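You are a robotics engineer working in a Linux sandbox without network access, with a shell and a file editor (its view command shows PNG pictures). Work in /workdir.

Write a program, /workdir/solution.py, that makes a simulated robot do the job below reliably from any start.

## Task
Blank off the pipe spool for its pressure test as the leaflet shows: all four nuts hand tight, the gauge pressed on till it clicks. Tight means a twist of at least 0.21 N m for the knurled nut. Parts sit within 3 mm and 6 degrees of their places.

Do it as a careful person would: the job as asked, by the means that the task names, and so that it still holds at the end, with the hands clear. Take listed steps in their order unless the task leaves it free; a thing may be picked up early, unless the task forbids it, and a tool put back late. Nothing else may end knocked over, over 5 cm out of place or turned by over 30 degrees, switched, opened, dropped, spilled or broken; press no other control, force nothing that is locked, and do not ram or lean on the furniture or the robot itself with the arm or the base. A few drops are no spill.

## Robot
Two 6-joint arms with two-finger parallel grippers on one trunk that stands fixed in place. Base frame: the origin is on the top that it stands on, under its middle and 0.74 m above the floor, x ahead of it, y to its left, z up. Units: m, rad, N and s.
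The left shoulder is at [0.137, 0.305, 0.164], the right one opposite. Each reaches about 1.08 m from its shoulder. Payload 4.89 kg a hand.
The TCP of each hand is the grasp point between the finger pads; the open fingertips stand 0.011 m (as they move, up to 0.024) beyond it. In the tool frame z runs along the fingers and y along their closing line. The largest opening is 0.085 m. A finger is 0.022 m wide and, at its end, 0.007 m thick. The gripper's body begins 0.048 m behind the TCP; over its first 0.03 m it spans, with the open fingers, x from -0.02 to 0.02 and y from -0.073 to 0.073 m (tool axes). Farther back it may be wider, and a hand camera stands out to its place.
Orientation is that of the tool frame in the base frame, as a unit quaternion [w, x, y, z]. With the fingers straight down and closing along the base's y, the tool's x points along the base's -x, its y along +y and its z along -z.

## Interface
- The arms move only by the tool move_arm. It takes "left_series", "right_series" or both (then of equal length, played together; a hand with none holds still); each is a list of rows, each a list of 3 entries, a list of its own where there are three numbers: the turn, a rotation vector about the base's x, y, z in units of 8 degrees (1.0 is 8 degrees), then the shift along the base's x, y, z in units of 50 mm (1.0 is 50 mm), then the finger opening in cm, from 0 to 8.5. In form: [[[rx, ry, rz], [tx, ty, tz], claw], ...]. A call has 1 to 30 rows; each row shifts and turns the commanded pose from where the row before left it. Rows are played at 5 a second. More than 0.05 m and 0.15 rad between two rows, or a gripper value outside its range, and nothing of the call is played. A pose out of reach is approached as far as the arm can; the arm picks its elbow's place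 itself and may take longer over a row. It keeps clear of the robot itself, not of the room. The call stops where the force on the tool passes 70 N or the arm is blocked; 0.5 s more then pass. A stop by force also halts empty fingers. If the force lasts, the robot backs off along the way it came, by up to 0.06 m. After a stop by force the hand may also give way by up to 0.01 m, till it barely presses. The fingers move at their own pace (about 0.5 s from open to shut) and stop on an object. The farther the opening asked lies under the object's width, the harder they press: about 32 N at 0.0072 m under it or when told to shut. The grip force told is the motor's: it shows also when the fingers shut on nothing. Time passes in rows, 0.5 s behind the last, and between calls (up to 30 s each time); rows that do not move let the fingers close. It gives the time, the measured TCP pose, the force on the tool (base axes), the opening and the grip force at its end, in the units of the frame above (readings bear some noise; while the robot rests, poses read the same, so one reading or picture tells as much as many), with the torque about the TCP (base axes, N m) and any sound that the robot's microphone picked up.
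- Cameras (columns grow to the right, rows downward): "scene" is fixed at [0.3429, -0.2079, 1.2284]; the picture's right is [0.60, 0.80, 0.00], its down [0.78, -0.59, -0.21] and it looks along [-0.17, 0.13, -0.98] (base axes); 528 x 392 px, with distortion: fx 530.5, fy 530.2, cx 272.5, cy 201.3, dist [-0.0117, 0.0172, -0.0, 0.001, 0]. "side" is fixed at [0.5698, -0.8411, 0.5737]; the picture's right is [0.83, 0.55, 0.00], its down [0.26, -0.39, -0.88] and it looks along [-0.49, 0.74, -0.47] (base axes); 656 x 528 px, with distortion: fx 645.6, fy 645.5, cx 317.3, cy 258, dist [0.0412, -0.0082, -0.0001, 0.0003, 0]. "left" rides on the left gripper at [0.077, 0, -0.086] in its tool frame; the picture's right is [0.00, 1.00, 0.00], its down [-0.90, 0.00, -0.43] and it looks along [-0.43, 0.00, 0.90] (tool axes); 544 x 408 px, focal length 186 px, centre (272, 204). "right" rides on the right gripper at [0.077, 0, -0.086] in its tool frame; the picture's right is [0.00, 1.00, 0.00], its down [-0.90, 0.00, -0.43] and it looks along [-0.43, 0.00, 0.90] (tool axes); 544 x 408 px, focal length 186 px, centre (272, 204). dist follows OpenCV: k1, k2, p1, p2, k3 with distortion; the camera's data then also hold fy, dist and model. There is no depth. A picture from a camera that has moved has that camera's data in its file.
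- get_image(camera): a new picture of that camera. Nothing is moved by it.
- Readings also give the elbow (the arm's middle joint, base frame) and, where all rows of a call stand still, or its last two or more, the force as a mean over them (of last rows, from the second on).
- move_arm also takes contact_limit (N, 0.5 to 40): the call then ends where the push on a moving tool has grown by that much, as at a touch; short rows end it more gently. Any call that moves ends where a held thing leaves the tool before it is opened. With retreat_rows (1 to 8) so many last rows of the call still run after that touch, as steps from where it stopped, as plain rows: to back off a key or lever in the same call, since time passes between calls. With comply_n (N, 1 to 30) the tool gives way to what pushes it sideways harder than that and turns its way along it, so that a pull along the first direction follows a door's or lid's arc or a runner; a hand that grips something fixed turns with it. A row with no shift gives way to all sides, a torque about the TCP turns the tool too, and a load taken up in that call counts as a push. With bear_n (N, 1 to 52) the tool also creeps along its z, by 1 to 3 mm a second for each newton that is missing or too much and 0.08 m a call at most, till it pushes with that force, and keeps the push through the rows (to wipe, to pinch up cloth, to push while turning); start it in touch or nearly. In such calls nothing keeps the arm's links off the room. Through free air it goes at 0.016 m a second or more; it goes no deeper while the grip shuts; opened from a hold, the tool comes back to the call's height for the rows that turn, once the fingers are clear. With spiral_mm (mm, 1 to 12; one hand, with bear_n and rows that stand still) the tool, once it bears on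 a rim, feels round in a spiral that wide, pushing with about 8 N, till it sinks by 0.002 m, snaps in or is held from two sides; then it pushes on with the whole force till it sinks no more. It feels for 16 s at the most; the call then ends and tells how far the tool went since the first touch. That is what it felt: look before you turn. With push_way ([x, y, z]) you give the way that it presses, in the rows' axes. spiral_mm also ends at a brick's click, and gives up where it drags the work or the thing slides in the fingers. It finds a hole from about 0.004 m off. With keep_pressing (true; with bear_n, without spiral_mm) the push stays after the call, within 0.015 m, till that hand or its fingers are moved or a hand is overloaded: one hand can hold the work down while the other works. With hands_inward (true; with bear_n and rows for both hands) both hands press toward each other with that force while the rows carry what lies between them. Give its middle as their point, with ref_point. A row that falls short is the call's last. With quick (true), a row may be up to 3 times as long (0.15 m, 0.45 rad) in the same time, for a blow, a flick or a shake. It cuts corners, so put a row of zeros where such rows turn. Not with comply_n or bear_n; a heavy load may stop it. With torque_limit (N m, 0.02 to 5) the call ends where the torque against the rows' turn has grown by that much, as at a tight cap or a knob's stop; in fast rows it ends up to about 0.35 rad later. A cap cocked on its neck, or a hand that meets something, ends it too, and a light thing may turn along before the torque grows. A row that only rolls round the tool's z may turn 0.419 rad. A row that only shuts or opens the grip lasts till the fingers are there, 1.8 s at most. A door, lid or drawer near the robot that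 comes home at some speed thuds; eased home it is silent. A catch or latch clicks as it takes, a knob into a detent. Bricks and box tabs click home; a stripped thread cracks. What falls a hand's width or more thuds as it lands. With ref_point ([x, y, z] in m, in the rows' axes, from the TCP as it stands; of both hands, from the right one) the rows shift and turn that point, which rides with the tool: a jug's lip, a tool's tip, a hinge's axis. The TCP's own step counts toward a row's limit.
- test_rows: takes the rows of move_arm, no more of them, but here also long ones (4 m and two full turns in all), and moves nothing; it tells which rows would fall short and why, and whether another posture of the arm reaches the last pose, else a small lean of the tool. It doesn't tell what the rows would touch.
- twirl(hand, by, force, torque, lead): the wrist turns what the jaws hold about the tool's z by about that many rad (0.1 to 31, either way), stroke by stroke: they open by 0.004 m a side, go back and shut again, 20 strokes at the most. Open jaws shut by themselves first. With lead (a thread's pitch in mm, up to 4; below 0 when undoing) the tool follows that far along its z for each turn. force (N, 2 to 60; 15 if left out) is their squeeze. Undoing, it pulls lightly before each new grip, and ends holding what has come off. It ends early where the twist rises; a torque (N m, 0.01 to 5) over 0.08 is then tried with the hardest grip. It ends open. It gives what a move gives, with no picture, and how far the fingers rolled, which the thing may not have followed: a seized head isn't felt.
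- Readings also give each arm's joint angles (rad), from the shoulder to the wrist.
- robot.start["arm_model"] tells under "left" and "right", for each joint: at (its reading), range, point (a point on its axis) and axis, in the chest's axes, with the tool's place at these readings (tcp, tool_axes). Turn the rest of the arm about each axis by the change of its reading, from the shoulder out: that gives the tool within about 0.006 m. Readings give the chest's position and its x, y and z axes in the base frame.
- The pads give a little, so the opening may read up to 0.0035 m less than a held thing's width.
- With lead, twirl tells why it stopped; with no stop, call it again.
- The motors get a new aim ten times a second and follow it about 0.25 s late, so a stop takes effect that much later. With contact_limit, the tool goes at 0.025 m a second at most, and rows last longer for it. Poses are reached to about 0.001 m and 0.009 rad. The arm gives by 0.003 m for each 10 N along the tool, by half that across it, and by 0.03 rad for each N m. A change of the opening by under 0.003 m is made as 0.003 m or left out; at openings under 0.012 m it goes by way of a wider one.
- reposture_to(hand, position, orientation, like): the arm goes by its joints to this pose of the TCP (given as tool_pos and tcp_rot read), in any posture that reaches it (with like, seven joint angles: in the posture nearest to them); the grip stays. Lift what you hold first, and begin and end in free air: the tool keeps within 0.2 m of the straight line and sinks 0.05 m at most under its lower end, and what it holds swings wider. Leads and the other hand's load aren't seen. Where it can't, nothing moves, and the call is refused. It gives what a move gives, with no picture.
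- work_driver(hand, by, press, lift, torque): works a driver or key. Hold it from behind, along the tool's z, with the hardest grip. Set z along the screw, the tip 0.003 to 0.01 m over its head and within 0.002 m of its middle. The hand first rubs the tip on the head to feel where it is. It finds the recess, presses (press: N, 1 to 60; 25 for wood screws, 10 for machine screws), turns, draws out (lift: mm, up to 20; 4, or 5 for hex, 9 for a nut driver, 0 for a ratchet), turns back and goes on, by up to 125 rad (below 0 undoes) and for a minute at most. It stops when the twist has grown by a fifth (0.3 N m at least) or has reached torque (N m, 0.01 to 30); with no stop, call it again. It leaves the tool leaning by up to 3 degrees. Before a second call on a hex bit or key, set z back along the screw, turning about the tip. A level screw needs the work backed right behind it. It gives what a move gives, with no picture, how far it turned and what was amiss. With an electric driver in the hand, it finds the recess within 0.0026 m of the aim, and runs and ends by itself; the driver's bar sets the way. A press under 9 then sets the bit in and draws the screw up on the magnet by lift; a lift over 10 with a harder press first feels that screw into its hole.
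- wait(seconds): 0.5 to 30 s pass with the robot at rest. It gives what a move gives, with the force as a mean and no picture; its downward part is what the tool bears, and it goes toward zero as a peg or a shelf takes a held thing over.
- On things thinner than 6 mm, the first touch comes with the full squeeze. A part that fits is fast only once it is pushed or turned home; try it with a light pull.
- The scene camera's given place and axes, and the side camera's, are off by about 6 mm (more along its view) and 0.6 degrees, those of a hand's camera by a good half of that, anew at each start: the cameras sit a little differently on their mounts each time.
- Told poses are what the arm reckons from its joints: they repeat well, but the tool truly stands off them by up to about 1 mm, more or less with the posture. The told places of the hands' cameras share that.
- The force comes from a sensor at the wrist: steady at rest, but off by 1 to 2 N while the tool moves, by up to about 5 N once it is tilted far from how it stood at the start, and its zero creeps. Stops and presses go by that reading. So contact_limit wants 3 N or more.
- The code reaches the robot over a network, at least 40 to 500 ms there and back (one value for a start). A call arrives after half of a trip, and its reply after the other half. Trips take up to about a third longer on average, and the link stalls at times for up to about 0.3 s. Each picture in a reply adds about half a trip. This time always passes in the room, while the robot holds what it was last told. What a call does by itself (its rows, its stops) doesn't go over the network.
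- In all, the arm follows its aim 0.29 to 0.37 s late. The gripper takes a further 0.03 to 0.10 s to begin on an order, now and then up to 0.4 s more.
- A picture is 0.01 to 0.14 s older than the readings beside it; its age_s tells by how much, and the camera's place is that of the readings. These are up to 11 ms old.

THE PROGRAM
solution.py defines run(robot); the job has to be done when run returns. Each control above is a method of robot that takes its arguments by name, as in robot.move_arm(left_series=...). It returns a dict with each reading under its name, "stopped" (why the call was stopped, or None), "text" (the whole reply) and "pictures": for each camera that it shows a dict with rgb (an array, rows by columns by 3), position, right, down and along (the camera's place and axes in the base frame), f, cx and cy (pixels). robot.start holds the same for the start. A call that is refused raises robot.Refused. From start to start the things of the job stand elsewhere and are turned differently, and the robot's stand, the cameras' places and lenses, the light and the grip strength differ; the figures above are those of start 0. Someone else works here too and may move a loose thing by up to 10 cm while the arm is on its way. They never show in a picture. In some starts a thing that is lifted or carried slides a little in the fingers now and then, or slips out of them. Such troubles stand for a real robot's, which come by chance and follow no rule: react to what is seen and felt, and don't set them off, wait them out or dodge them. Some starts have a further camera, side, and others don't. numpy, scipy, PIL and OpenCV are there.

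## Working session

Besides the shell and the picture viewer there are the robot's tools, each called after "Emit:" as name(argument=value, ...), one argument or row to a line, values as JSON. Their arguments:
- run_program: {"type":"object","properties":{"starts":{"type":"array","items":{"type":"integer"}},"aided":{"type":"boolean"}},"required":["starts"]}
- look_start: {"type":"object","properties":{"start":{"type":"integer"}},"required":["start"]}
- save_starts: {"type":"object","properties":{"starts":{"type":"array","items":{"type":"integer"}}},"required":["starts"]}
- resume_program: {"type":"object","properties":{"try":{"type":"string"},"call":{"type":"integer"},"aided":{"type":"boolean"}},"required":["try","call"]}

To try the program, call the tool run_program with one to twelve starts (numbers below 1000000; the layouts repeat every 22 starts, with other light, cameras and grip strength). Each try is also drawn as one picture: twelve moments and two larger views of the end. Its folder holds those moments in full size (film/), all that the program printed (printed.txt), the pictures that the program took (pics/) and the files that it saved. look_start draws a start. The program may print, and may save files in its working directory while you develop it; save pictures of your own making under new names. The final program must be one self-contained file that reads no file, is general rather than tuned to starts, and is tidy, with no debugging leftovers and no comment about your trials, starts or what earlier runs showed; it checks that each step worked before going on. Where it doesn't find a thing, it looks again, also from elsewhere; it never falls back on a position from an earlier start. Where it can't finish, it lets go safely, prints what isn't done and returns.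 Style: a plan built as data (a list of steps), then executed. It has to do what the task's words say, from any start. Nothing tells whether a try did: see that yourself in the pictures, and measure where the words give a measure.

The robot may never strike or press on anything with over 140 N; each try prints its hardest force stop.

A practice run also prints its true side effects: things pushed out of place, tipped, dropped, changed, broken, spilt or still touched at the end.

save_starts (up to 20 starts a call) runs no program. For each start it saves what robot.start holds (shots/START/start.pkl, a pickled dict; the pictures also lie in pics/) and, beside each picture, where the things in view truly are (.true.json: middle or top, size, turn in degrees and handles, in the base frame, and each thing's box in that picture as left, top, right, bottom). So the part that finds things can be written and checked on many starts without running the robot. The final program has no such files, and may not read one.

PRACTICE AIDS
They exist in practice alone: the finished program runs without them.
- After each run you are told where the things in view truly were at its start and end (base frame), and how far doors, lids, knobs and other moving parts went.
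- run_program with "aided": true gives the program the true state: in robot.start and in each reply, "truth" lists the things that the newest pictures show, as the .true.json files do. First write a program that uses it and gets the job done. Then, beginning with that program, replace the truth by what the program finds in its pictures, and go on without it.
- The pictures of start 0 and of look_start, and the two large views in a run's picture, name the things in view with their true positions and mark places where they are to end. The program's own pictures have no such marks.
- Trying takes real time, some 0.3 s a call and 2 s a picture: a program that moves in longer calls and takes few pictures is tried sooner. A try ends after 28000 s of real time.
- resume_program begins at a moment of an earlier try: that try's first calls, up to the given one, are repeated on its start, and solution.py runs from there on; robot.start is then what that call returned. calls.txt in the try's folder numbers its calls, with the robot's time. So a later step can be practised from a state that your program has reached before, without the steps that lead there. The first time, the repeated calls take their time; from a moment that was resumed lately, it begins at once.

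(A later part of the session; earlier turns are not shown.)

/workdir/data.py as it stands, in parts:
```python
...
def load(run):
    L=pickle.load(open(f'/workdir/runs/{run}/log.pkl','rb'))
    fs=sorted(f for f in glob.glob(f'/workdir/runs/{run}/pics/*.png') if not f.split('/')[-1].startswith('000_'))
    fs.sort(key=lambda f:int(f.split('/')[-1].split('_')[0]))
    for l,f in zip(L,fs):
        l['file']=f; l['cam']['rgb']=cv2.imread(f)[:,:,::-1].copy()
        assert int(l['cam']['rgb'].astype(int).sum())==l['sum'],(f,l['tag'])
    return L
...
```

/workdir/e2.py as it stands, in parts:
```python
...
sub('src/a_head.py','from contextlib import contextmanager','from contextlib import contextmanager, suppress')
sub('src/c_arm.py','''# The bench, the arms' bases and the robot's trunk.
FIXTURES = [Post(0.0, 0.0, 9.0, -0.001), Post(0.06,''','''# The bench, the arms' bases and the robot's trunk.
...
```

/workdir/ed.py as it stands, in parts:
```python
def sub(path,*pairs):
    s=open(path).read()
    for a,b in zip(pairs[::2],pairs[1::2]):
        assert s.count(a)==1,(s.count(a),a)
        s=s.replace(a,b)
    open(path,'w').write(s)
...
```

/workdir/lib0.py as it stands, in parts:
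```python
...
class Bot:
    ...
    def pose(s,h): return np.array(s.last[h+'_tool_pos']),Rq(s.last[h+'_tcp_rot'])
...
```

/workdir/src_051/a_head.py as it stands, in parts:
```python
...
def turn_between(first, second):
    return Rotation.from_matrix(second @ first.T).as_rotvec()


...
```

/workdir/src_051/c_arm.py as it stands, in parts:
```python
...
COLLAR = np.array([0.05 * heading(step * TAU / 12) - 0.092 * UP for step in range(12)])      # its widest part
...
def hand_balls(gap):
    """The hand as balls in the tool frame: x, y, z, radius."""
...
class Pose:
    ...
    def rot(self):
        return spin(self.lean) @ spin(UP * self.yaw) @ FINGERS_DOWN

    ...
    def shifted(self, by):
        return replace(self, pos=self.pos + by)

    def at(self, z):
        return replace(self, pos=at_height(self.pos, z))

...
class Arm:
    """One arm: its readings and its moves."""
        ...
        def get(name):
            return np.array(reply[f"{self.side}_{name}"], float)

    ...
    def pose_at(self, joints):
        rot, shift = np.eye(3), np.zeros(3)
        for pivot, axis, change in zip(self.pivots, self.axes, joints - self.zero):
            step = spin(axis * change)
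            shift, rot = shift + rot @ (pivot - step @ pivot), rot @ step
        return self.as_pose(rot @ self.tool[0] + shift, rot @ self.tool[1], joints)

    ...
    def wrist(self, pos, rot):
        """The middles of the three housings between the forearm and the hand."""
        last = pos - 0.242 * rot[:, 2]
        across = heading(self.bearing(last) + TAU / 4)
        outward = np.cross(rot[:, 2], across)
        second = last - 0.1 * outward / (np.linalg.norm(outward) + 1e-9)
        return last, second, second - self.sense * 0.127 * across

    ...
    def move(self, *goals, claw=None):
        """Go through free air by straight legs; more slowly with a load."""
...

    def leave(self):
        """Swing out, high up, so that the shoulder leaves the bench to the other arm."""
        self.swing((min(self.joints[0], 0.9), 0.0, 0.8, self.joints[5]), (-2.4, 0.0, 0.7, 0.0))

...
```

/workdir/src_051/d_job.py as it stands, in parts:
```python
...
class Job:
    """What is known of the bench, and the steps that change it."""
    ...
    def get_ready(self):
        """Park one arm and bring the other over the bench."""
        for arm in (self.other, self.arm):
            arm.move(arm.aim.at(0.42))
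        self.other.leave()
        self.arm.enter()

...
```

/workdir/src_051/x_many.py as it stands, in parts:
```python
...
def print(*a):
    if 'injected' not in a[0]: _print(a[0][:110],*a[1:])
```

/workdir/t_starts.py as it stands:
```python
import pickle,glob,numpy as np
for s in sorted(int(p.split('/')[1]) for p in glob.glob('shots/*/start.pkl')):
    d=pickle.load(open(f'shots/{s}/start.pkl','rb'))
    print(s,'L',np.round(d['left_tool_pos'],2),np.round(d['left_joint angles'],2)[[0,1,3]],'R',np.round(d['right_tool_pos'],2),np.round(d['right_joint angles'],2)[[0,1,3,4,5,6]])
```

View /workdir/v/a.png

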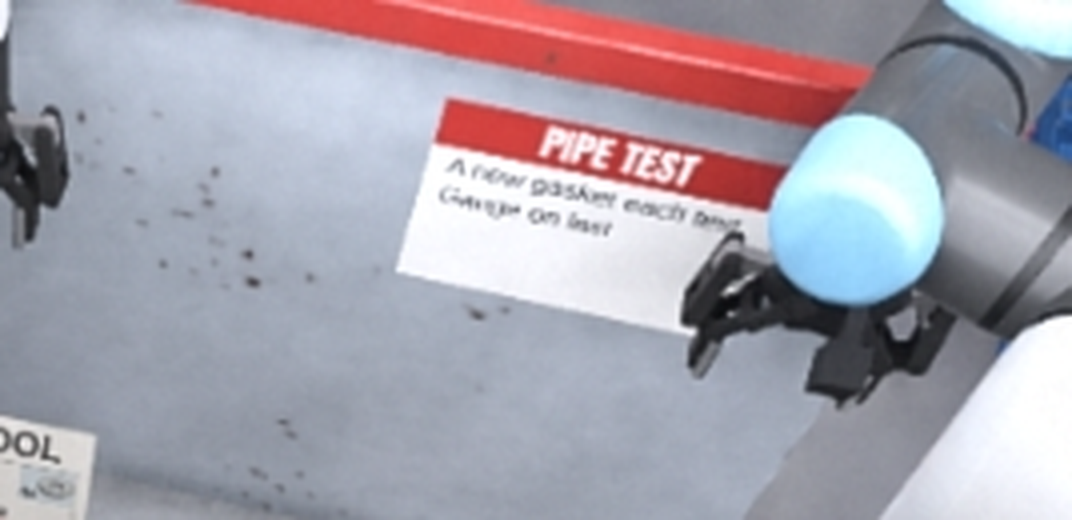

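```bash
cd /workdir; grep -n "leave()\|enter()" -B12 -A6 src/d_job.py | sed -n 1,90p; sed -n 790,840p src/d_job.py
```

```text
184-        """Take a picture from the best of these poses; each picture also tells something of the side nipple."""
185-        self.go_to(options, claw)
186-        view = self.arm.look()
187-        if self.arm.lens.any():
188-            self.nipple += side_nipple(view, *self.fixed())
189-        return view
190-
191-    def take_up(self, side):
192-        """Work on this side of the bench (+1 left, -1 right) with the arm from the other one."""
193-        if side == -self.arm.works_on:
194-            gate = np.array([LANE_X, 0.0, LEVELS[-1]])
195-            self.go_to([(Pose(gate, yaw), 0.0) for yaw in self.arm.yaws(gate)])
196:            self.arm.leave()
197-            self.arm, self.other = self.other, self.arm
198-            self.arm.spool = self.arm.spool or self.other.spool
199:            self.arm.enter()
200-        self.find_spool()
201-
202-    def get_ready(self):
203-        """Park one arm and bring the other over the bench."""
204-        for arm in (self.other, self.arm):
205-            arm.move(arm.aim.at(0.42))
206:        self.other.leave()
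207:        self.arm.enter()
208-
209-    # Looking
210-
211-    def find_spool(self):
212-        """Find the spool, and learn from views round it how the camera sits on its mount."""
213-        arm = self.arm

def attempt(job, title, action, *details):
    """Do one action; tell whether it worked."""
    try:
        action(job, *details)
        return True
    except Exception as trouble:        # whatever it was, the job must go on or end safely
        print(f"{title}: {trouble}")
        return False


def run(robot):
    job = Job(robot)
    left = list(PLAN)
    failures = 0
    while left and failures < ATTEMPTS:
        job.retrying = failures > 0
        if attempt(job, *left[0]):
            left, failures = left[1:], 0
        else:
            failures += 1
            attempt(job, "get clear", Job.recover)
    attempt(job, "stand clear", Job.stand_clear)
    print("Not done: " + "; ".join(step[0] for step in left) if left else "Done.")
```

```bash
cd /workdir; cat > t_sw.py <<'E'
from lab import *
import glob
class Fake(Arm):
    def play(self,poses,claws=None,**g):
        self.trace+=poses; self.aim=poses[-1]
def ik(a,pose,j0):
    from scipy.optimize import least_squares
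    def f(j):
        q=a.pose_at(j); return np.r_[q.pos-pose.pos,0.2*turn_between(q.rot,pose.rot)]
    return least_squares(f,j0).x
def ext(a,poses):
    hb=hand_balls(0.085); out=[]
    for p in poses:
        P=np.vstack([p.pos+hb[:,:3]@p.rot.T,p.pos+COLLAR@p.rot.T,*a.wrist(p.pos,p.rot)]); r=np.r_[hb[:,3],[0.017]*12,[0.06]*3]
        low=P[:,2]-r<0.56
        out.append(((P[:,0]+r)[low].max(initial=-9),(P[:,0]-r)[low].min(initial=9)))
    out=np.array(out); return out[:,0].max(),out[:,1].min()
for s in sorted(int(p.split('/')[1]) for p in glob.glob('shots/*/start.pkl')):
    class R: start=pickle.load(open(f'shots/{s}/start.pkl','rb'))
    line=''
    for side in ('left','right'):
        for mode in ('leave','enter'):
            a=Fake(R,side); a.trace=[]
            x0=ext(a,[a.aim])[0]
            goal=replace(a.aim,pos=np.array([min(a.aim.pos[0],0.46),a.aim.pos[1],0.42]))
            a.joints=ik(a,goal,a.joints); a.aim=goal
            getattr(a,mode)()
            line+=' %s %s %.2f>%.2f,%.2f'%(side[0],mode,x0,*ext(a,a.trace))
    print(s,line)
a=Fake(R,'left')
for j in ((0,0,.9,0),(.8,0,1.2,.8),(-.4,0,.8,0),(.9,0,.8,0),(-2.4,0,.7,0)):
    print(j,a.pose_at(np.array([j[0],j[1],j[2],j[1]+j[2],np.pi/2,j[3]])).pos)
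E
python t_sw.py
```

```text
0  l leave 0.61>0.53,0.35 l enter 0.61>0.56,0.18 r leave 0.46>0.44,0.25 r enter 0.46>0.51,0.18
1  l leave 0.54>0.52,0.32 l enter 0.54>0.55,0.18 r leave 0.62>0.54,0.35 r enter 0.62>0.55,0.18
2  l leave 0.54>0.54,0.35 l enter 0.54>0.54,0.18 r leave 0.63>0.52,0.32 r enter 0.63>0.56,0.18
3  l leave 0.54>0.54,0.35 l enter 0.54>0.54,0.18 r leave 0.54>0.52,0.32 r enter 0.54>0.56,0.18
4  l leave 0.57>0.53,0.35 l enter 0.57>0.55,0.18 r leave 0.63>0.52,0.32 r enter 0.63>0.55,0.18
5  l leave 0.63>0.51,0.31 l enter 0.63>0.56,0.18 r leave 0.60>0.54,0.35 r enter 0.60>0.54,0.18
6  l leave 0.56>0.54,0.35 l enter 0.56>0.54,0.18 r leave 0.63>0.52,0.32 r enter 0.63>0.56,0.18
7  l leave 0.51>0.52,0.33 l enter 0.51>0.54,0.18 r leave 0.45>0.44,0.25 r enter 0.45>0.51,0.18
8  l leave 0.63>0.52,0.31 l enter 0.63>0.56,0.18 r leave 0.53>0.53,0.35 r enter 0.53>0.55,0.18
9  l leave 0.63>0.52,0.32 l enter 0.63>0.55,0.18 r leave 0.61>0.53,0.35 r enter 0.61>0.55,0.18
10  l leave 0.46>0.45,0.26 l enter 0.46>0.51,0.18 r leave 0.60>0.53,0.35 r enter 0.60>0.55,0.18
11  l leave 0.63>0.52,0.32 l enter 0.63>0.56,0.18 r leave 0.52>0.53,0.35 r enter 0.52>0.54,0.18
12  l leave 0.46>0.45,0.26 l enter 0.46>0.51,0.18 r leave 0.62>0.53,0.35 r enter 0.62>0.55,0.18
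13  l leave 0.63>0.52,0.32 l enter 0.63>0.55,0.18 r leave 0.48>0.50,0.31 r enter 0.48>0.50,0.18
14  l leave 0.62>0.53,0.35 l enter 0.62>0.55,0.18 r leave 0.63>0.52,0.32 r enter 0.63>0.55,0.18
15  l leave 0.63>0.52,0.32 l enter 0.63>0.55,0.18 r leave 0.56>0.54,0.35 r enter 0.56>0.54,0.18
16  l leave 0.52>0.52,0.35 l enter 0.52>0.56,0.18 r leave 0.45>0.44,0.25 r enter 0.45>0.51,0.18
17  l leave 0.54>0.52,0.32 l enter 0.54>0.55,0.18 r leave 0.50>0.52,0.33 r enter 0.50>0.52,0.18
18  l leave 0.46>0.45,0.26 l enter 0.46>0.51,0.18 r leave 0.57>0.54,0.35 r enter 0.57>0.54,0.18
19  l leave 0.59>0.53,0.35 l enter 0.59>0.56,0.18 r leave 0.63>0.52,0.32 r enter 0.63>0.56,0.18
20  l leave 0.63>0.52,0.32 l enter 0.63>0.56,0.18 r leave 0.61>0.53,0.35 r enter 0.61>0.56,0.18
21  l leave 0.46>0.45,0.26 l enter 0.46>0.51,0.18 r leave 0.50>0.51,0.33 r enter 0.50>0.52,0.18
100  l leave 0.54>0.52,0.32 l enter 0.54>0.55,0.18 r leave 0.53>0.54,0.35 r enter 0.53>0.54,0.18
105  l leave 0.63>0.52,0.32 l enter 0.63>0.55,0.18 r leave 0.62>0.53,0.35 r enter 0.62>0.55,0.18
115  l leave 0.63>0.52,0.32 l enter 0.63>0.55,0.18 r leave 0.65>0.53,0.35 r enter 0.65>0.55,0.18
(0, 0, 0.9, 0) [0.47 0.29 0.59]
(0.8, 0, 1.2, 0.8) [ 0.29 -0.01  0.49]
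(-0.4, 0, 0.8, 0) [0.46 0.45 0.62]
(0.9, 0, 0.8, 0) [0.19 0.04 0.62]
(-2.4, 0, 0.7, 0) [-0.11  0.76  0.65]
```

```bash
cd /workdir; python - <<'E'
from ed import sub
sub('src/d_job.py','''        """Park one arm and bring the other over the bench."""
        for arm in (self.other, self.arm):
            arm.move(arm.aim.at(0.42))
''','''        """Park one arm and bring the other over the bench."""
        for arm in (self.other, self.arm):
            arm.draw_back()
''')
sub('src/c_arm.py','''    def leave(self):
''','''    def draw_back(self):
        """Come away from the wall before rising, as its rail overhangs."""
        back = self.aim.shifted(np.array([-0.04, 0.0, 0.003]))
        self.move(back, replace(back, pos=np.array([min(back.pos[0], 0.46), back.pos[1], 0.42])))

    def leave(self):
''')
E
cat > src/x_tmp.py <<'E'


def run(robot):
    job = Job(robot)
    print(np.round(job.arm.pose.pos, 3), np.round(job.other.pose.pos, 3))
    peak = [0.0]
    read = Arm.read
    def spy(self, reply):
        read(self, reply)
        peak[0] = max(peak[0], float(np.linalg.norm(self.force)))
    Arm.read = spy
    job.get_ready()
    print("peak", round(peak[0], 1))
E
./mk.sh x_tmp.py; cp solution.py /tmp/tmp_sol.py; tail -5 solution.py
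```

```text
1713 ../solution.py
        read(self, reply)
        peak[0] = max(peak[0], float(np.linalg.norm(self.force)))
    Arm.read = spy
    job.get_ready()
    print("peak", round(peak[0], 1))
```

Emit:
save_starts(
  starts=[200,201,202,203,204,205,206,207,208,209,210,211,212,213,214,215,216,217,218,219],
)

```text
shots/200: start.pkl, pics/000_scene.true.json, pics/000_right.true.json, pics/000_left.true.json, pics/000_side.true.json
shots/201: start.pkl, pics/000_scene.true.json, pics/000_right.true.json, pics/000_left.true.json, pics/000_side.true.json
shots/202: start.pkl, pics/000_scene.true.json, pics/000_right.true.json, pics/000_left.true.json, pics/000_side.true.json
shots/203: start.pkl, pics/000_scene.true.json, pics/000_right.true.json, pics/000_left.true.json, pics/000_side.true.json
shots/204: start.pkl, pics/000_scene.true.json, pics/000_right.true.json, pics/000_left.true.json, pics/000_side.true.json
shots/205: start.pkl, pics/000_scene.true.json, pics/000_right.true.json, pics/000_left.true.json, pics/000_side.true.json
shots/206: start.pkl, pics/000_scene.true.json, pics/000_right.true.json, pics/000_left.true.json, pics/000_side.true.json
shots/207: start.pkl, pics/000_scene.true.json, pics/000_right.true.json, pics/000_left.true.json, pics/000_side.true.json
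shots/208: start.pkl, pics/000_scene.true.json, pics/000_right.true.json, pics/000_left.true.json, pics/000_side.true.json
shots/209: start.pkl, pics/000_scene.true.json, pics/000_right.true.json, pics/000_left.true.json, pics/000_side.true.json
shots/210: start.pkl, pics/000_scene.true.json, pics/000_right.true.json, pics/000_left.true.json, pics/000_side.true.json
shots/211: start.pkl, pics/000_scene.true.json, pics/000_right.true.json, pics/000_left.true.json, pics/000_side.true.json
shots/212: start.pkl, pics/000_scene.true.json, pics/000_right.true.json, pics/000_left.true.json, pics/000_side.true.json
shots/213: start.pkl, pics/000_scene.true.json, pics/000_right.true.json, pics/000_left.true.json, pics/000_side.true.json
shots/214: start.pkl, pics/000_scene.true.json, pics/000_right.true.json, pics/000_left.true.json, pics/000_side.true.json
shots/215: start.pkl, pics/000_scene.true.json, pics/000_right.true.json, pics/000_left.true.json, pics/000_side.true.json
shots/216: start.pkl, pics/000_scene.true.json, pics/000_right.true.json, pics/000_left.true.json, pics/000_side.true.json
shots/217: start.pkl, pics/000_scene.true.json, pics/000_right.true.json, pics/000_left.true.json, pics/000_side.true.json
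shots/218: start.pkl, pics/000_scene.true.json, pics/000_right.true.json, pics/000_left.true.json, pics/000_side.true.json
shots/219: start.pkl, pics/000_scene.true.json, pics/000_right.true.json, pics/000_left.true.json, pics/000_side.true.json
```

```bash
cd /workdir; python t_starts.py | tail -20 | cut -c1-90; python - <<'E'
import json,glob,numpy as np,pickle
for s in list(range(22))+list(range(200,220)):
    T={}
    for f in glob.glob(f'shots/{s}/pics/*.true.json'):
        for t in json.load(open(f))['things']:
            if t['name']=='leaflet': T=t
    print(s,T.get('centre'),T.get('yaw'),T.get('foot_top_z'),end=' | ')
E
```

```text
200 L [0.54 0.59 0.37] [-0.61 -0.    1.52] R [ 0.56 -0.01  0.33] [0.48 0.34 1.22 1.55 1.57
201 L [0.52 0.44 0.37] [-0.34 -0.12  1.63] R [ 0.39 -0.03  0.38] [ 0.6  -0.    1.49  1.49 
202 L [0.54 0.43 0.31] [-0.31 -0.08  1.73] R [ 0.47 -0.04  0.3 ] [0.5  0.12 1.56 1.68 1.57
203 L [0.47 0.01 0.4 ] [0.55 0.19 1.24] R [ 0.51 -0.54  0.37] [-0.55 -0.1   1.6   1.51  1.
204 L [0.49 0.53 0.38] [-0.56 -0.15  1.62] R [ 0.56 -0.06  0.33] [0.4  0.26 1.32 1.57 1.57
205 L [0.4  0.59 0.39] [-0.81 -0.32  1.73] R [0.39 0.02 0.34] [0.68 0.09 1.49 1.58 1.57 0.
206 L [0.56 0.01 0.35] [0.48 0.34 1.16] R [ 0.51 -0.59  0.29] [-0.65 -0.07  1.78  1.71  1.
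207 L [0.56 0.   0.36] [0.49 0.36 1.1 ] R [ 0.41 -0.44  0.39] [-0.46 -0.38  1.75  1.37  1.
208 L [0.47 0.05 0.4 ] [0.48 0.11 1.33] R [ 0.47 -0.4   0.32] [-0.27 -0.23  1.85  1.61  1.
209 L [ 0.56 -0.01  0.34] [0.51 0.38 1.13] R [ 0.52 -0.52  0.32] [-0.51 -0.08  1.73  1.65 
210 L [0.56 0.02 0.31] [0.46 0.32 1.28] R [ 0.45 -0.42  0.3 ] [-0.34 -0.3   1.95  1.64  1.
211 L [0.47 0.05 0.39] [0.48 0.11 1.35] R [ 0.55 -0.54  0.35] [-0.51 -0.03  1.6   1.58  1.
212 L [0.55 0.56 0.33] [-0.54 -0.    1.61] R [ 0.47 -0.02  0.39] [0.53 0.17 1.28 1.44 1.57
213 L [0.56 0.06 0.31] [0.4  0.25 1.38] R [ 0.52 -0.44  0.38] [-0.34 -0.11  1.6   1.49  1.
214 L [0.4  0.47 0.33] [-0.54 -0.43  1.94] R [0.47 0.08 0.31] [0.68 0.34 1.26 1.6  1.57 0.
215 L [ 0.56 -0.    0.34] [0.49 0.36 1.15] R [ 0.43 -0.36  0.34] [-0.2  -0.34  1.85  1.52 
216 L [ 0.56 -0.02  0.31] [0.52 0.39 1.18] R [ 0.45 -0.46  0.32] [-0.45 -0.28  1.89  1.61 
217 L [0.42 0.43 0.39] [-0.41 -0.36  1.74] R [ 0.39 -0.    0.37] [0.65 0.05 1.45 1.5  1.57
218 L [ 0.56 -0.01  0.34] [0.5  0.37 1.16] R [ 0.46 -0.41  0.4 ] [-0.33 -0.26  1.67  1.41 
219 L [0.56 0.03 0.34] [0.45 0.31 1.23] R [ 0.4  -0.47  0.34] [-0.54 -0.41  1.9   1.49  1.
0 None None None | 1 [0.424, -0.036, 0.133] -101.0 [0.0, 0.265] | 2 None None None | 3 None None None | 4 None None None | 5 [0.419, 0.118, 0.133] -87.0 [0.0, 0.265] | 6 None None None | 7 None None None | 8 [0.451, 0.073, 0.133] -109.0 [0.0, 0.265] | 9 [0.372, -0.058, 0.133] -89.0 [0.0, 0.265] | 10 [0.457, 0.157, 0.133] -88.0 [0.0, 0.265] | 11 [0.395, 0.149, 0.133] -89.0 [0.0, 0.265] | 12 [0.475, 0.161, 0.133] -106.0 [0.0, 0.265] | 13 [0.432, 0.193, 0.133] -93.0 [0.0, 0.265] | 14 None None None | 15 [0.39, -0.047, 0.133] -91.0 [0.0, 0.265] | 16 None None None | 17 [0.449, -0.018, 0.133] -108.0 [0.0, 0.265] | 18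 [0.453, 0.087, 0.133] -96.0 [0.0, 0.265] | 19 None None None | 20 [0.43, 0.178, 0.133] -85.0 [0.0, 0.265] | 21 [0.436, -0.053, 0.133] -72.0 [0.0, 0.265] | 200 None None None | 201 None None None | 202 None None None | 203 [0.419, 0.118, 0.133] -87.0 [0.0, 0.265] | 204 None None None | 205 None None None | 206 [0.451, 0.073, 0.133] -109.0 [0.0, 0.265] | 207 [0.372, -0.058, 0.133] -89.0 [0.0, 0.265] | 208 [0.457, 0.157, 0.133] -88.0 [0.0, 0.265] | 209 [0.395, 0.149, 0.133] -89.0 [0.0, 0.265] | 210 [0.475, 0.161, 0.133] -106.0 [0.0, 0.265] | 211 [0.432, 0.193, 0.133] -93.0 [0.0, 0.265] | 212 None None None | 213 [0.39, -0.047, 0.133] -91.0 [0.0, 0.265] | 214 None None None | 215 [0.449, -0.018, 0.133] -108.0 [0.0, 0.265] | 216 [0.453, 0.087, 0.133] -96.0 [0.0, 0.265] | 217 None None None | 218 [0.43, 0.178, 0.133] -85.0 [0.0, 0.265] | 219 [0.436, -0.053, 0.133] -72.0 [0.0, 0.265] | 
```

Emit:
run_program(
  starts=[115,105,210,213,216,211,200,205],
  aided=true,
)

```text
start 115: the program ran to its end; ended at 24 s after 6 calls; force stops 0; side effects: none; picture: runs/054_start115/film.png
truly, at the start (base frame, m): fibre gasket middle [0.219, 0.296, 0.018], turned -91.0 degrees; test cover middle [0.024, 0.289, 0.023], turned -95.0 degrees; thick washer middle [0.073, -0.087, 0.021], turned -90.0 degrees; thick washer middle [0.073, -0.149, 0.021], turned -90.0 degrees; thick washer middle [0.073, -0.211, 0.021], turned -90.0 degrees; thick washer middle [0.073, -0.273, 0.021], turned -90.0 degrees; knurled nut middle [0.132, -0.094, 0.02], turned -88.0 degrees; knurled nut middle [0.153, -0.161, 0.02], turned -85.0 degrees; knurled nut middle [0.147, -0.223, 0.02], turned -78.0 degrees; knurled nut middle [0.133, -0.273, 0.02], turned -90.0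 degrees; pressure gauge middle [0.199, -0.15, 0.059], turned -90.0 degrees; leaflet middle [0.419, 0.118, 0.133], turned -87.0 degrees
truly, at the end (base frame, m): fibre gasket middle [0.219, 0.296, 0.018], turned -91.0 degrees; test cover middle [0.024, 0.289, 0.023], turned -95.0 degrees; thick washer middle [0.073, -0.087, 0.021], turned -90.0 degrees; thick washer middle [0.073, -0.149, 0.021], turned -90.0 degrees; thick washer middle [0.073, -0.211, 0.021], turned -90.0 degrees; thick washer middle [0.073, -0.273, 0.021], turned -90.0 degrees; knurled nut middle [0.132, -0.094, 0.02], turned -88.0 degrees; knurled nut middle [0.153, -0.161, 0.02], turned -85.0 degrees; knurled nut middle [0.147, -0.223, 0.02], turned -78.0 degrees; knurled nut middle [0.133, -0.273, 0.02], turned -90.0 degrees; pressure gauge middle [0.199, -0.15, 0.059], turned -90.0 degrees; leaflet middle [0.419, 0.118, 0.133], turned -87.0 degrees
[ 0.579 -0.506  0.362] [0.56  0.03  0.365]
peak 0.7

start 105: the program ran to its end; ended at 25 s after 6 calls; force stops 0; side effects: none; picture: runs/054_start105/film.png
truly, at the start (base frame, m): fibre gasket middle [0.217, 0.284, 0.018], turned -86.0 degrees; test cover middle [0.009, 0.273, 0.023], turned -103.0 degrees; thick washer middle [0.073, -0.087, 0.021], turned -90.0 degrees; thick washer middle [0.073, -0.149, 0.021], turned -90.0 degrees; thick washer middle [0.073, -0.211, 0.021], turned -90.0 degrees; thick washer middle [0.073, -0.273, 0.021], turned -90.0 degrees; knurled nut middle [0.129, -0.102, 0.02], turned -99.0 degrees; knurled nut middle [0.142, -0.159, 0.02], turned -92.0 degrees; knurled nut middle [0.187, -0.234, 0.02], turned -106.0 degrees; knurled nut middle [0.129, -0.265, 0.02],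 turned -63.0 degrees; pressure gauge middle [0.199, -0.15, 0.059], turned -90.0 degrees; leaflet middle [0.449, -0.018, 0.133], turned -108.0 degrees
truly, at the end (base frame, m): fibre gasket middle [0.217, 0.284, 0.018], turned -86.0 degrees; test cover middle [0.009, 0.273, 0.023], turned -103.0 degrees; thick washer middle [0.073, -0.087, 0.021], turned -90.0 degrees; thick washer middle [0.073, -0.149, 0.021], turned -90.0 degrees; thick washer middle [0.073, -0.211, 0.021], turned -90.0 degrees; thick washer middle [0.073, -0.273, 0.021], turned -90.0 degrees; knurled nut middle [0.129, -0.102, 0.02], turned -99.0 degrees; knurled nut middle [0.142, -0.159, 0.02], turned -92.0 degrees; knurled nut middle [0.187, -0.234, 0.02], turned -106.0 degrees; knurled nut middle [0.129, -0.265, 0.02], turned -63.0 degrees; pressure gauge middle [0.199, -0.15, 0.059], turned -90.0 degrees; leaflet middle [0.449, -0.018, 0.133], turned -108.0 degrees
[ 0.556 -0.515  0.384] [0.56  0.031 0.302]
peak 0.5

start 210: the program ran to its end; ended at 26 s after 6 calls; force stops 0; side effects: none; picture: runs/054_start210/film.png
truly, at the start (base frame, m): fibre gasket middle [0.22, 0.286, 0.018], turned -89.0 degrees; test cover middle [0.016, 0.265, 0.023], turned -125.0 degrees; thick washer middle [0.073, -0.087, 0.021], turned -90.0 degrees; thick washer middle [0.073, -0.149, 0.021], turned -90.0 degrees; thick washer middle [0.073, -0.211, 0.021], turned -90.0 degrees; thick washer middle [0.073, -0.273, 0.021], turned -90.0 degrees; knurled nut middle [0.12, -0.087, 0.02], turned -88.0 degrees; knurled nut middle [0.125, -0.145, 0.02], turned -104.0 degrees; knurled nut middle [0.152, -0.2, 0.02], turned -75.0 degrees; knurled nut middle [0.192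, -0.256, 0.02], turned -83.0 degrees; pressure gauge middle [0.199, -0.15, 0.059], turned -90.0 degrees; leaflet middle [0.475, 0.161, 0.133], turned -106.0 degrees
truly, at the end (base frame, m): fibre gasket middle [0.22, 0.286, 0.018], turned -89.0 degrees; test cover middle [0.016, 0.265, 0.023], turned -125.0 degrees; thick washer middle [0.073, -0.087, 0.021], turned -90.0 degrees; thick washer middle [0.073, -0.149, 0.021], turned -90.0 degrees; thick washer middle [0.073, -0.211, 0.021], turned -90.0 degrees; thick washer middle [0.073, -0.273, 0.021], turned -90.0 degrees; knurled nut middle [0.12, -0.087, 0.02], turned -88.0 degrees; knurled nut middle [0.125, -0.145, 0.02], turned -104.0 degrees; knurled nut middle [0.152, -0.2, 0.02], turned -75.0 degrees; knurled nut middle [0.192, -0.256, 0.02], turned -83.0 degrees; pressure gauge middle [0.199, -0.15, 0.059], turned -90.0 degrees
[ 0.446 -0.415  0.299] [0.561 0.02  0.312]
peak 1.2

start 213: the program ran to its end; ended at 25 s after 6 calls; force stops 0; side effects: none; picture: runs/054_start213/film.png
truly, at the start (base frame, m): fibre gasket middle [0.216, 0.299, 0.018], turned -93.0 degrees; test cover middle [0.034, 0.252, 0.023], turned -117.0 degrees; thick washer middle [0.073, -0.087, 0.021], turned -90.0 degrees; thick washer middle [0.073, -0.149, 0.021], turned -90.0 degrees; thick washer middle [0.073, -0.211, 0.021], turned -90.0 degrees; thick washer middle [0.073, -0.273, 0.021], turned -90.0 degrees; knurled nut middle [0.135, -0.094, 0.02], turned -84.0 degrees; knurled nut middle [0.123, -0.146, 0.02], turned -86.0 degrees; knurled nut middle [0.133, -0.202, 0.02], turned -65.0 degrees; knurled nut middle [0.132, -0.264, 0.02], turned -78.0 degrees; pressure gauge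 middle [0.199, -0.15, 0.059], turned -90.0 degrees; leaflet middle [0.39, -0.047, 0.133], turned -91.0 degrees
truly, at the end (base frame, m): fibre gasket middle [0.216, 0.299, 0.018], turned -93.0 degrees; test cover middle [0.034, 0.252, 0.023], turned -117.0 degrees; thick washer middle [0.073, -0.087, 0.021], turned -90.0 degrees; thick washer middle [0.073, -0.149, 0.021], turned -90.0 degrees; thick washer middle [0.073, -0.211, 0.021], turned -90.0 degrees; thick washer middle [0.073, -0.273, 0.021], turned -90.0 degrees; knurled nut middle [0.135, -0.094, 0.02], turned -84.0 degrees; knurled nut middle [0.123, -0.146, 0.02], turned -86.0 degrees; knurled nut middle [0.133, -0.202, 0.02], turned -65.0 degrees; knurled nut middle [0.132, -0.264, 0.02], turned -78.0 degrees; pressure gauge middle [0.199, -0.15, 0.059], turned -90.0 degrees; leaflet middle [0.39, -0.047, 0.133], turned -91.0 degrees
[ 0.524 -0.443  0.376] [0.558 0.064 0.308]
peak 0.9

start 216: the program ran to its end; ended at 25 s after 6 calls; force stops 0; side effects: none; picture: runs/054_start216/film.png
truly, at the start (base frame, m): fibre gasket middle [0.214, 0.294, 0.018], turned -95.0 degrees; test cover middle [0.018, 0.282, 0.023], turned -105.0 degrees; thick washer middle [0.073, -0.087, 0.021], turned -90.0 degrees; thick washer middle [0.073, -0.149, 0.021], turned -90.0 degrees; thick washer middle [0.073, -0.211, 0.021], turned -90.0 degrees; thick washer middle [0.073, -0.273, 0.021], turned -90.0 degrees; knurled nut middle [0.127, -0.092, 0.02], turned -104.0 degrees; knurled nut middle [0.126, -0.15, 0.02], turned -89.0 degrees; knurled nut middle [0.135, -0.216, 0.02], turned -96.0 degrees; knurled nut middle [0.172, -0.267, 0.02], turned -89.0 degrees; pressure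 gauge middle [0.199, -0.15, 0.059], turned -90.0 degrees; leaflet middle [0.453, 0.087, 0.133], turned -96.0 degrees
truly, at the end (base frame, m): fibre gasket middle [0.214, 0.294, 0.018], turned -95.0 degrees; test cover middle [0.018, 0.282, 0.023], turned -105.0 degrees; thick washer middle [0.073, -0.087, 0.021], turned -90.0 degrees; thick washer middle [0.073, -0.149, 0.021], turned -90.0 degrees; thick washer middle [0.073, -0.211, 0.021], turned -90.0 degrees; thick washer middle [0.073, -0.273, 0.021], turned -90.0 degrees; knurled nut middle [0.127, -0.092, 0.02], turned -104.0 degrees; knurled nut middle [0.126, -0.15, 0.02], turned -89.0 degrees; knurled nut middle [0.135, -0.216, 0.02], turned -96.0 degrees; knurled nut middle [0.172, -0.267, 0.02], turned -89.0 degrees; pressure gauge middle [0.199, -0.15, 0.059], turned -90.0 degrees; leaflet middle [0.453, 0.087, 0.133], turned -96.0 degrees
[ 0.455 -0.463  0.316] [ 0.561 -0.02   0.314]
peak 1.2

start 211: the program ran to its end; ended at 24 s after 6 calls; force stops 0; side effects: none; picture: runs/054_start211/film.png
truly, at the start (base frame, m): fibre gasket middle [0.22, 0.293, 0.018], turned -92.0 degrees; test cover middle [0.001, 0.221, 0.023], turned -108.0 degrees; thick washer middle [0.073, -0.087, 0.021], turned -90.0 degrees; thick washer middle [0.073, -0.149, 0.021], turned -90.0 degrees; thick washer middle [0.074, -0.212, 0.021], turned -87.0 degrees; thick washer middle [0.073, -0.273, 0.021], turned -90.0 degrees; knurled nut middle [0.13, -0.089, 0.02], turned -95.0 degrees; knurled nut middle [0.141, -0.164, 0.02], turned -95.0 degrees; knurled nut middle [0.186, -0.242, 0.02], turned -73.0 degrees; knurled nut middle [0.133, -0.24, 0.02], turned -88.0 degrees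; pressure gauge middle [0.199, -0.15, 0.059], turned -90.0 degrees; leaflet middle [0.432, 0.193, 0.133], turned -93.0 degrees
truly, at the end (base frame, m): fibre gasket middle [0.22, 0.293, 0.018], turned -92.0 degrees; test cover middle [0.001, 0.221, 0.023], turned -108.0 degrees; thick washer middle [0.073, -0.087, 0.021], turned -90.0 degrees; thick washer middle [0.073, -0.149, 0.021], turned -90.0 degrees; thick washer middle [0.074, -0.212, 0.021], turned -87.0 degrees; thick washer middle [0.073, -0.273, 0.021], turned -90.0 degrees; knurled nut middle [0.13, -0.089, 0.02], turned -95.0 degrees; knurled nut middle [0.141, -0.164, 0.02], turned -95.0 degrees; knurled nut middle [0.186, -0.242, 0.02], turned -73.0 degrees; knurled nut middle [0.133, -0.24, 0.02], turned -88.0 degrees; pressure gauge middle [0.199, -0.15, 0.059], turned -90.0 degrees
[ 0.546 -0.539  0.345] [0.472 0.052 0.388]
peak 1.1

start 200: the program ran to its end; ended at 27 s after 6 calls; force stops 0; side effects: none; picture: runs/054_start200/film.png
truly, at the start (base frame, m): fibre gasket middle [0.089, -0.286, 0.018], turned 90.0 degrees; test cover middle [0.255, -0.262, 0.023], turned 118.0 degrees; thick washer middle [0.227, 0.087, 0.021], turned 90.0 degrees; thick washer middle [0.227, 0.149, 0.021], turned 90.0 degrees; thick washer middle [0.186, 0.218, 0.011], turned 111.0 degrees; thick washer middle [0.227, 0.273, 0.021], turned 90.0 degrees; knurled nut middle [0.147, 0.102, 0.02], turned 89.0 degrees; knurled nut middle [0.161, 0.164, 0.02], turned 90.0 degrees; knurled nut middle [0.127, 0.223, 0.02], turned 89.0 degrees; knurled nut middle [0.15, 0.271, 0.02], turned 86.0 degrees; pressure gauge middle [0.101, 0.15, 0.059], turned 90.0 degrees
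truly, at the end (base frame, m): fibre gasket middle [0.089, -0.286, 0.018], turned 90.0 degrees; test cover middle [0.255, -0.262, 0.023], turned 118.0 degrees; thick washer middle [0.227, 0.087, 0.021], turned 90.0 degrees; thick washer middle [0.227, 0.149, 0.021], turned 90.0 degrees; thick washer middle [0.186, 0.218, 0.011], turned 111.0 degrees; thick washer middle [0.227, 0.273, 0.021], turned 90.0 degrees; knurled nut middle [0.147, 0.102, 0.02], turned 89.0 degrees; knurled nut middle [0.161, 0.164, 0.02], turned 90.0 degrees; knurled nut middle [0.127, 0.223, 0.02], turned 89.0 degrees; knurled nut middle [0.15, 0.271, 0.02], turned 86.0 degrees; pressure gauge middle [0.101, 0.15, 0.059], turned 90.0 degrees
[0.538 0.589 0.367] [ 0.561 -0.012  0.331]
peak 0.9

start 205: the program ran to its end; ended at 28 s after 7 calls; force stops 0; side effects: none; picture: runs/054_start205/film.png
truly, at the start (base frame, m): fibre gasket middle [0.035, -0.297, 0.018], turned 93.0 degrees; test cover middle [0.205, -0.217, 0.023], turned 104.0 degrees; thick washer middle [0.177, 0.087, 0.021], turned 90.0 degrees; thick washer middle [0.177, 0.149, 0.021], turned 90.0 degrees; thick washer middle [0.152, 0.211, 0.011], turned 88.0 degrees; thick washer middle [0.177, 0.273, 0.021], turned 90.0 degrees; knurled nut middle [0.106, 0.103, 0.02], turned 91.0 degrees; knurled nut middle [0.127, 0.162, 0.02], turned 79.0 degrees; knurled nut middle [0.057, 0.228, 0.02], turned 90.0 degrees; knurled nut middle [0.129, 0.259, 0.02], turned 88.0 degrees; pressure gauge middle [0.051, 0.15, 0.059], turned 90.0 degrees
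truly, at the end (base frame, m): fibre gasket middle [0.035, -0.297, 0.018], turned 93.0 degrees; test cover middle [0.205, -0.217, 0.023], turned 104.0 degrees; thick washer middle [0.177, 0.087, 0.021], turned 90.0 degrees; thick washer middle [0.177, 0.149, 0.021], turned 90.0 degrees; thick washer middle [0.152, 0.211, 0.011], turned 88.0 degrees; thick washer middle [0.177, 0.273, 0.021], turned 90.0 degrees; knurled nut middle [0.106, 0.103, 0.02], turned 91.0 degrees; knurled nut middle [0.127, 0.162, 0.02], turned 79.0 degrees; knurled nut middle [0.057, 0.228, 0.02], turned 90.0 degrees; knurled nut middle [0.129, 0.259, 0.02], turned 88.0 degrees; pressure gauge middle [0.051, 0.15, 0.059], turned 90.0 degrees
[0.401 0.585 0.389] [0.388 0.02  0.34 ]
peak 0.7
```

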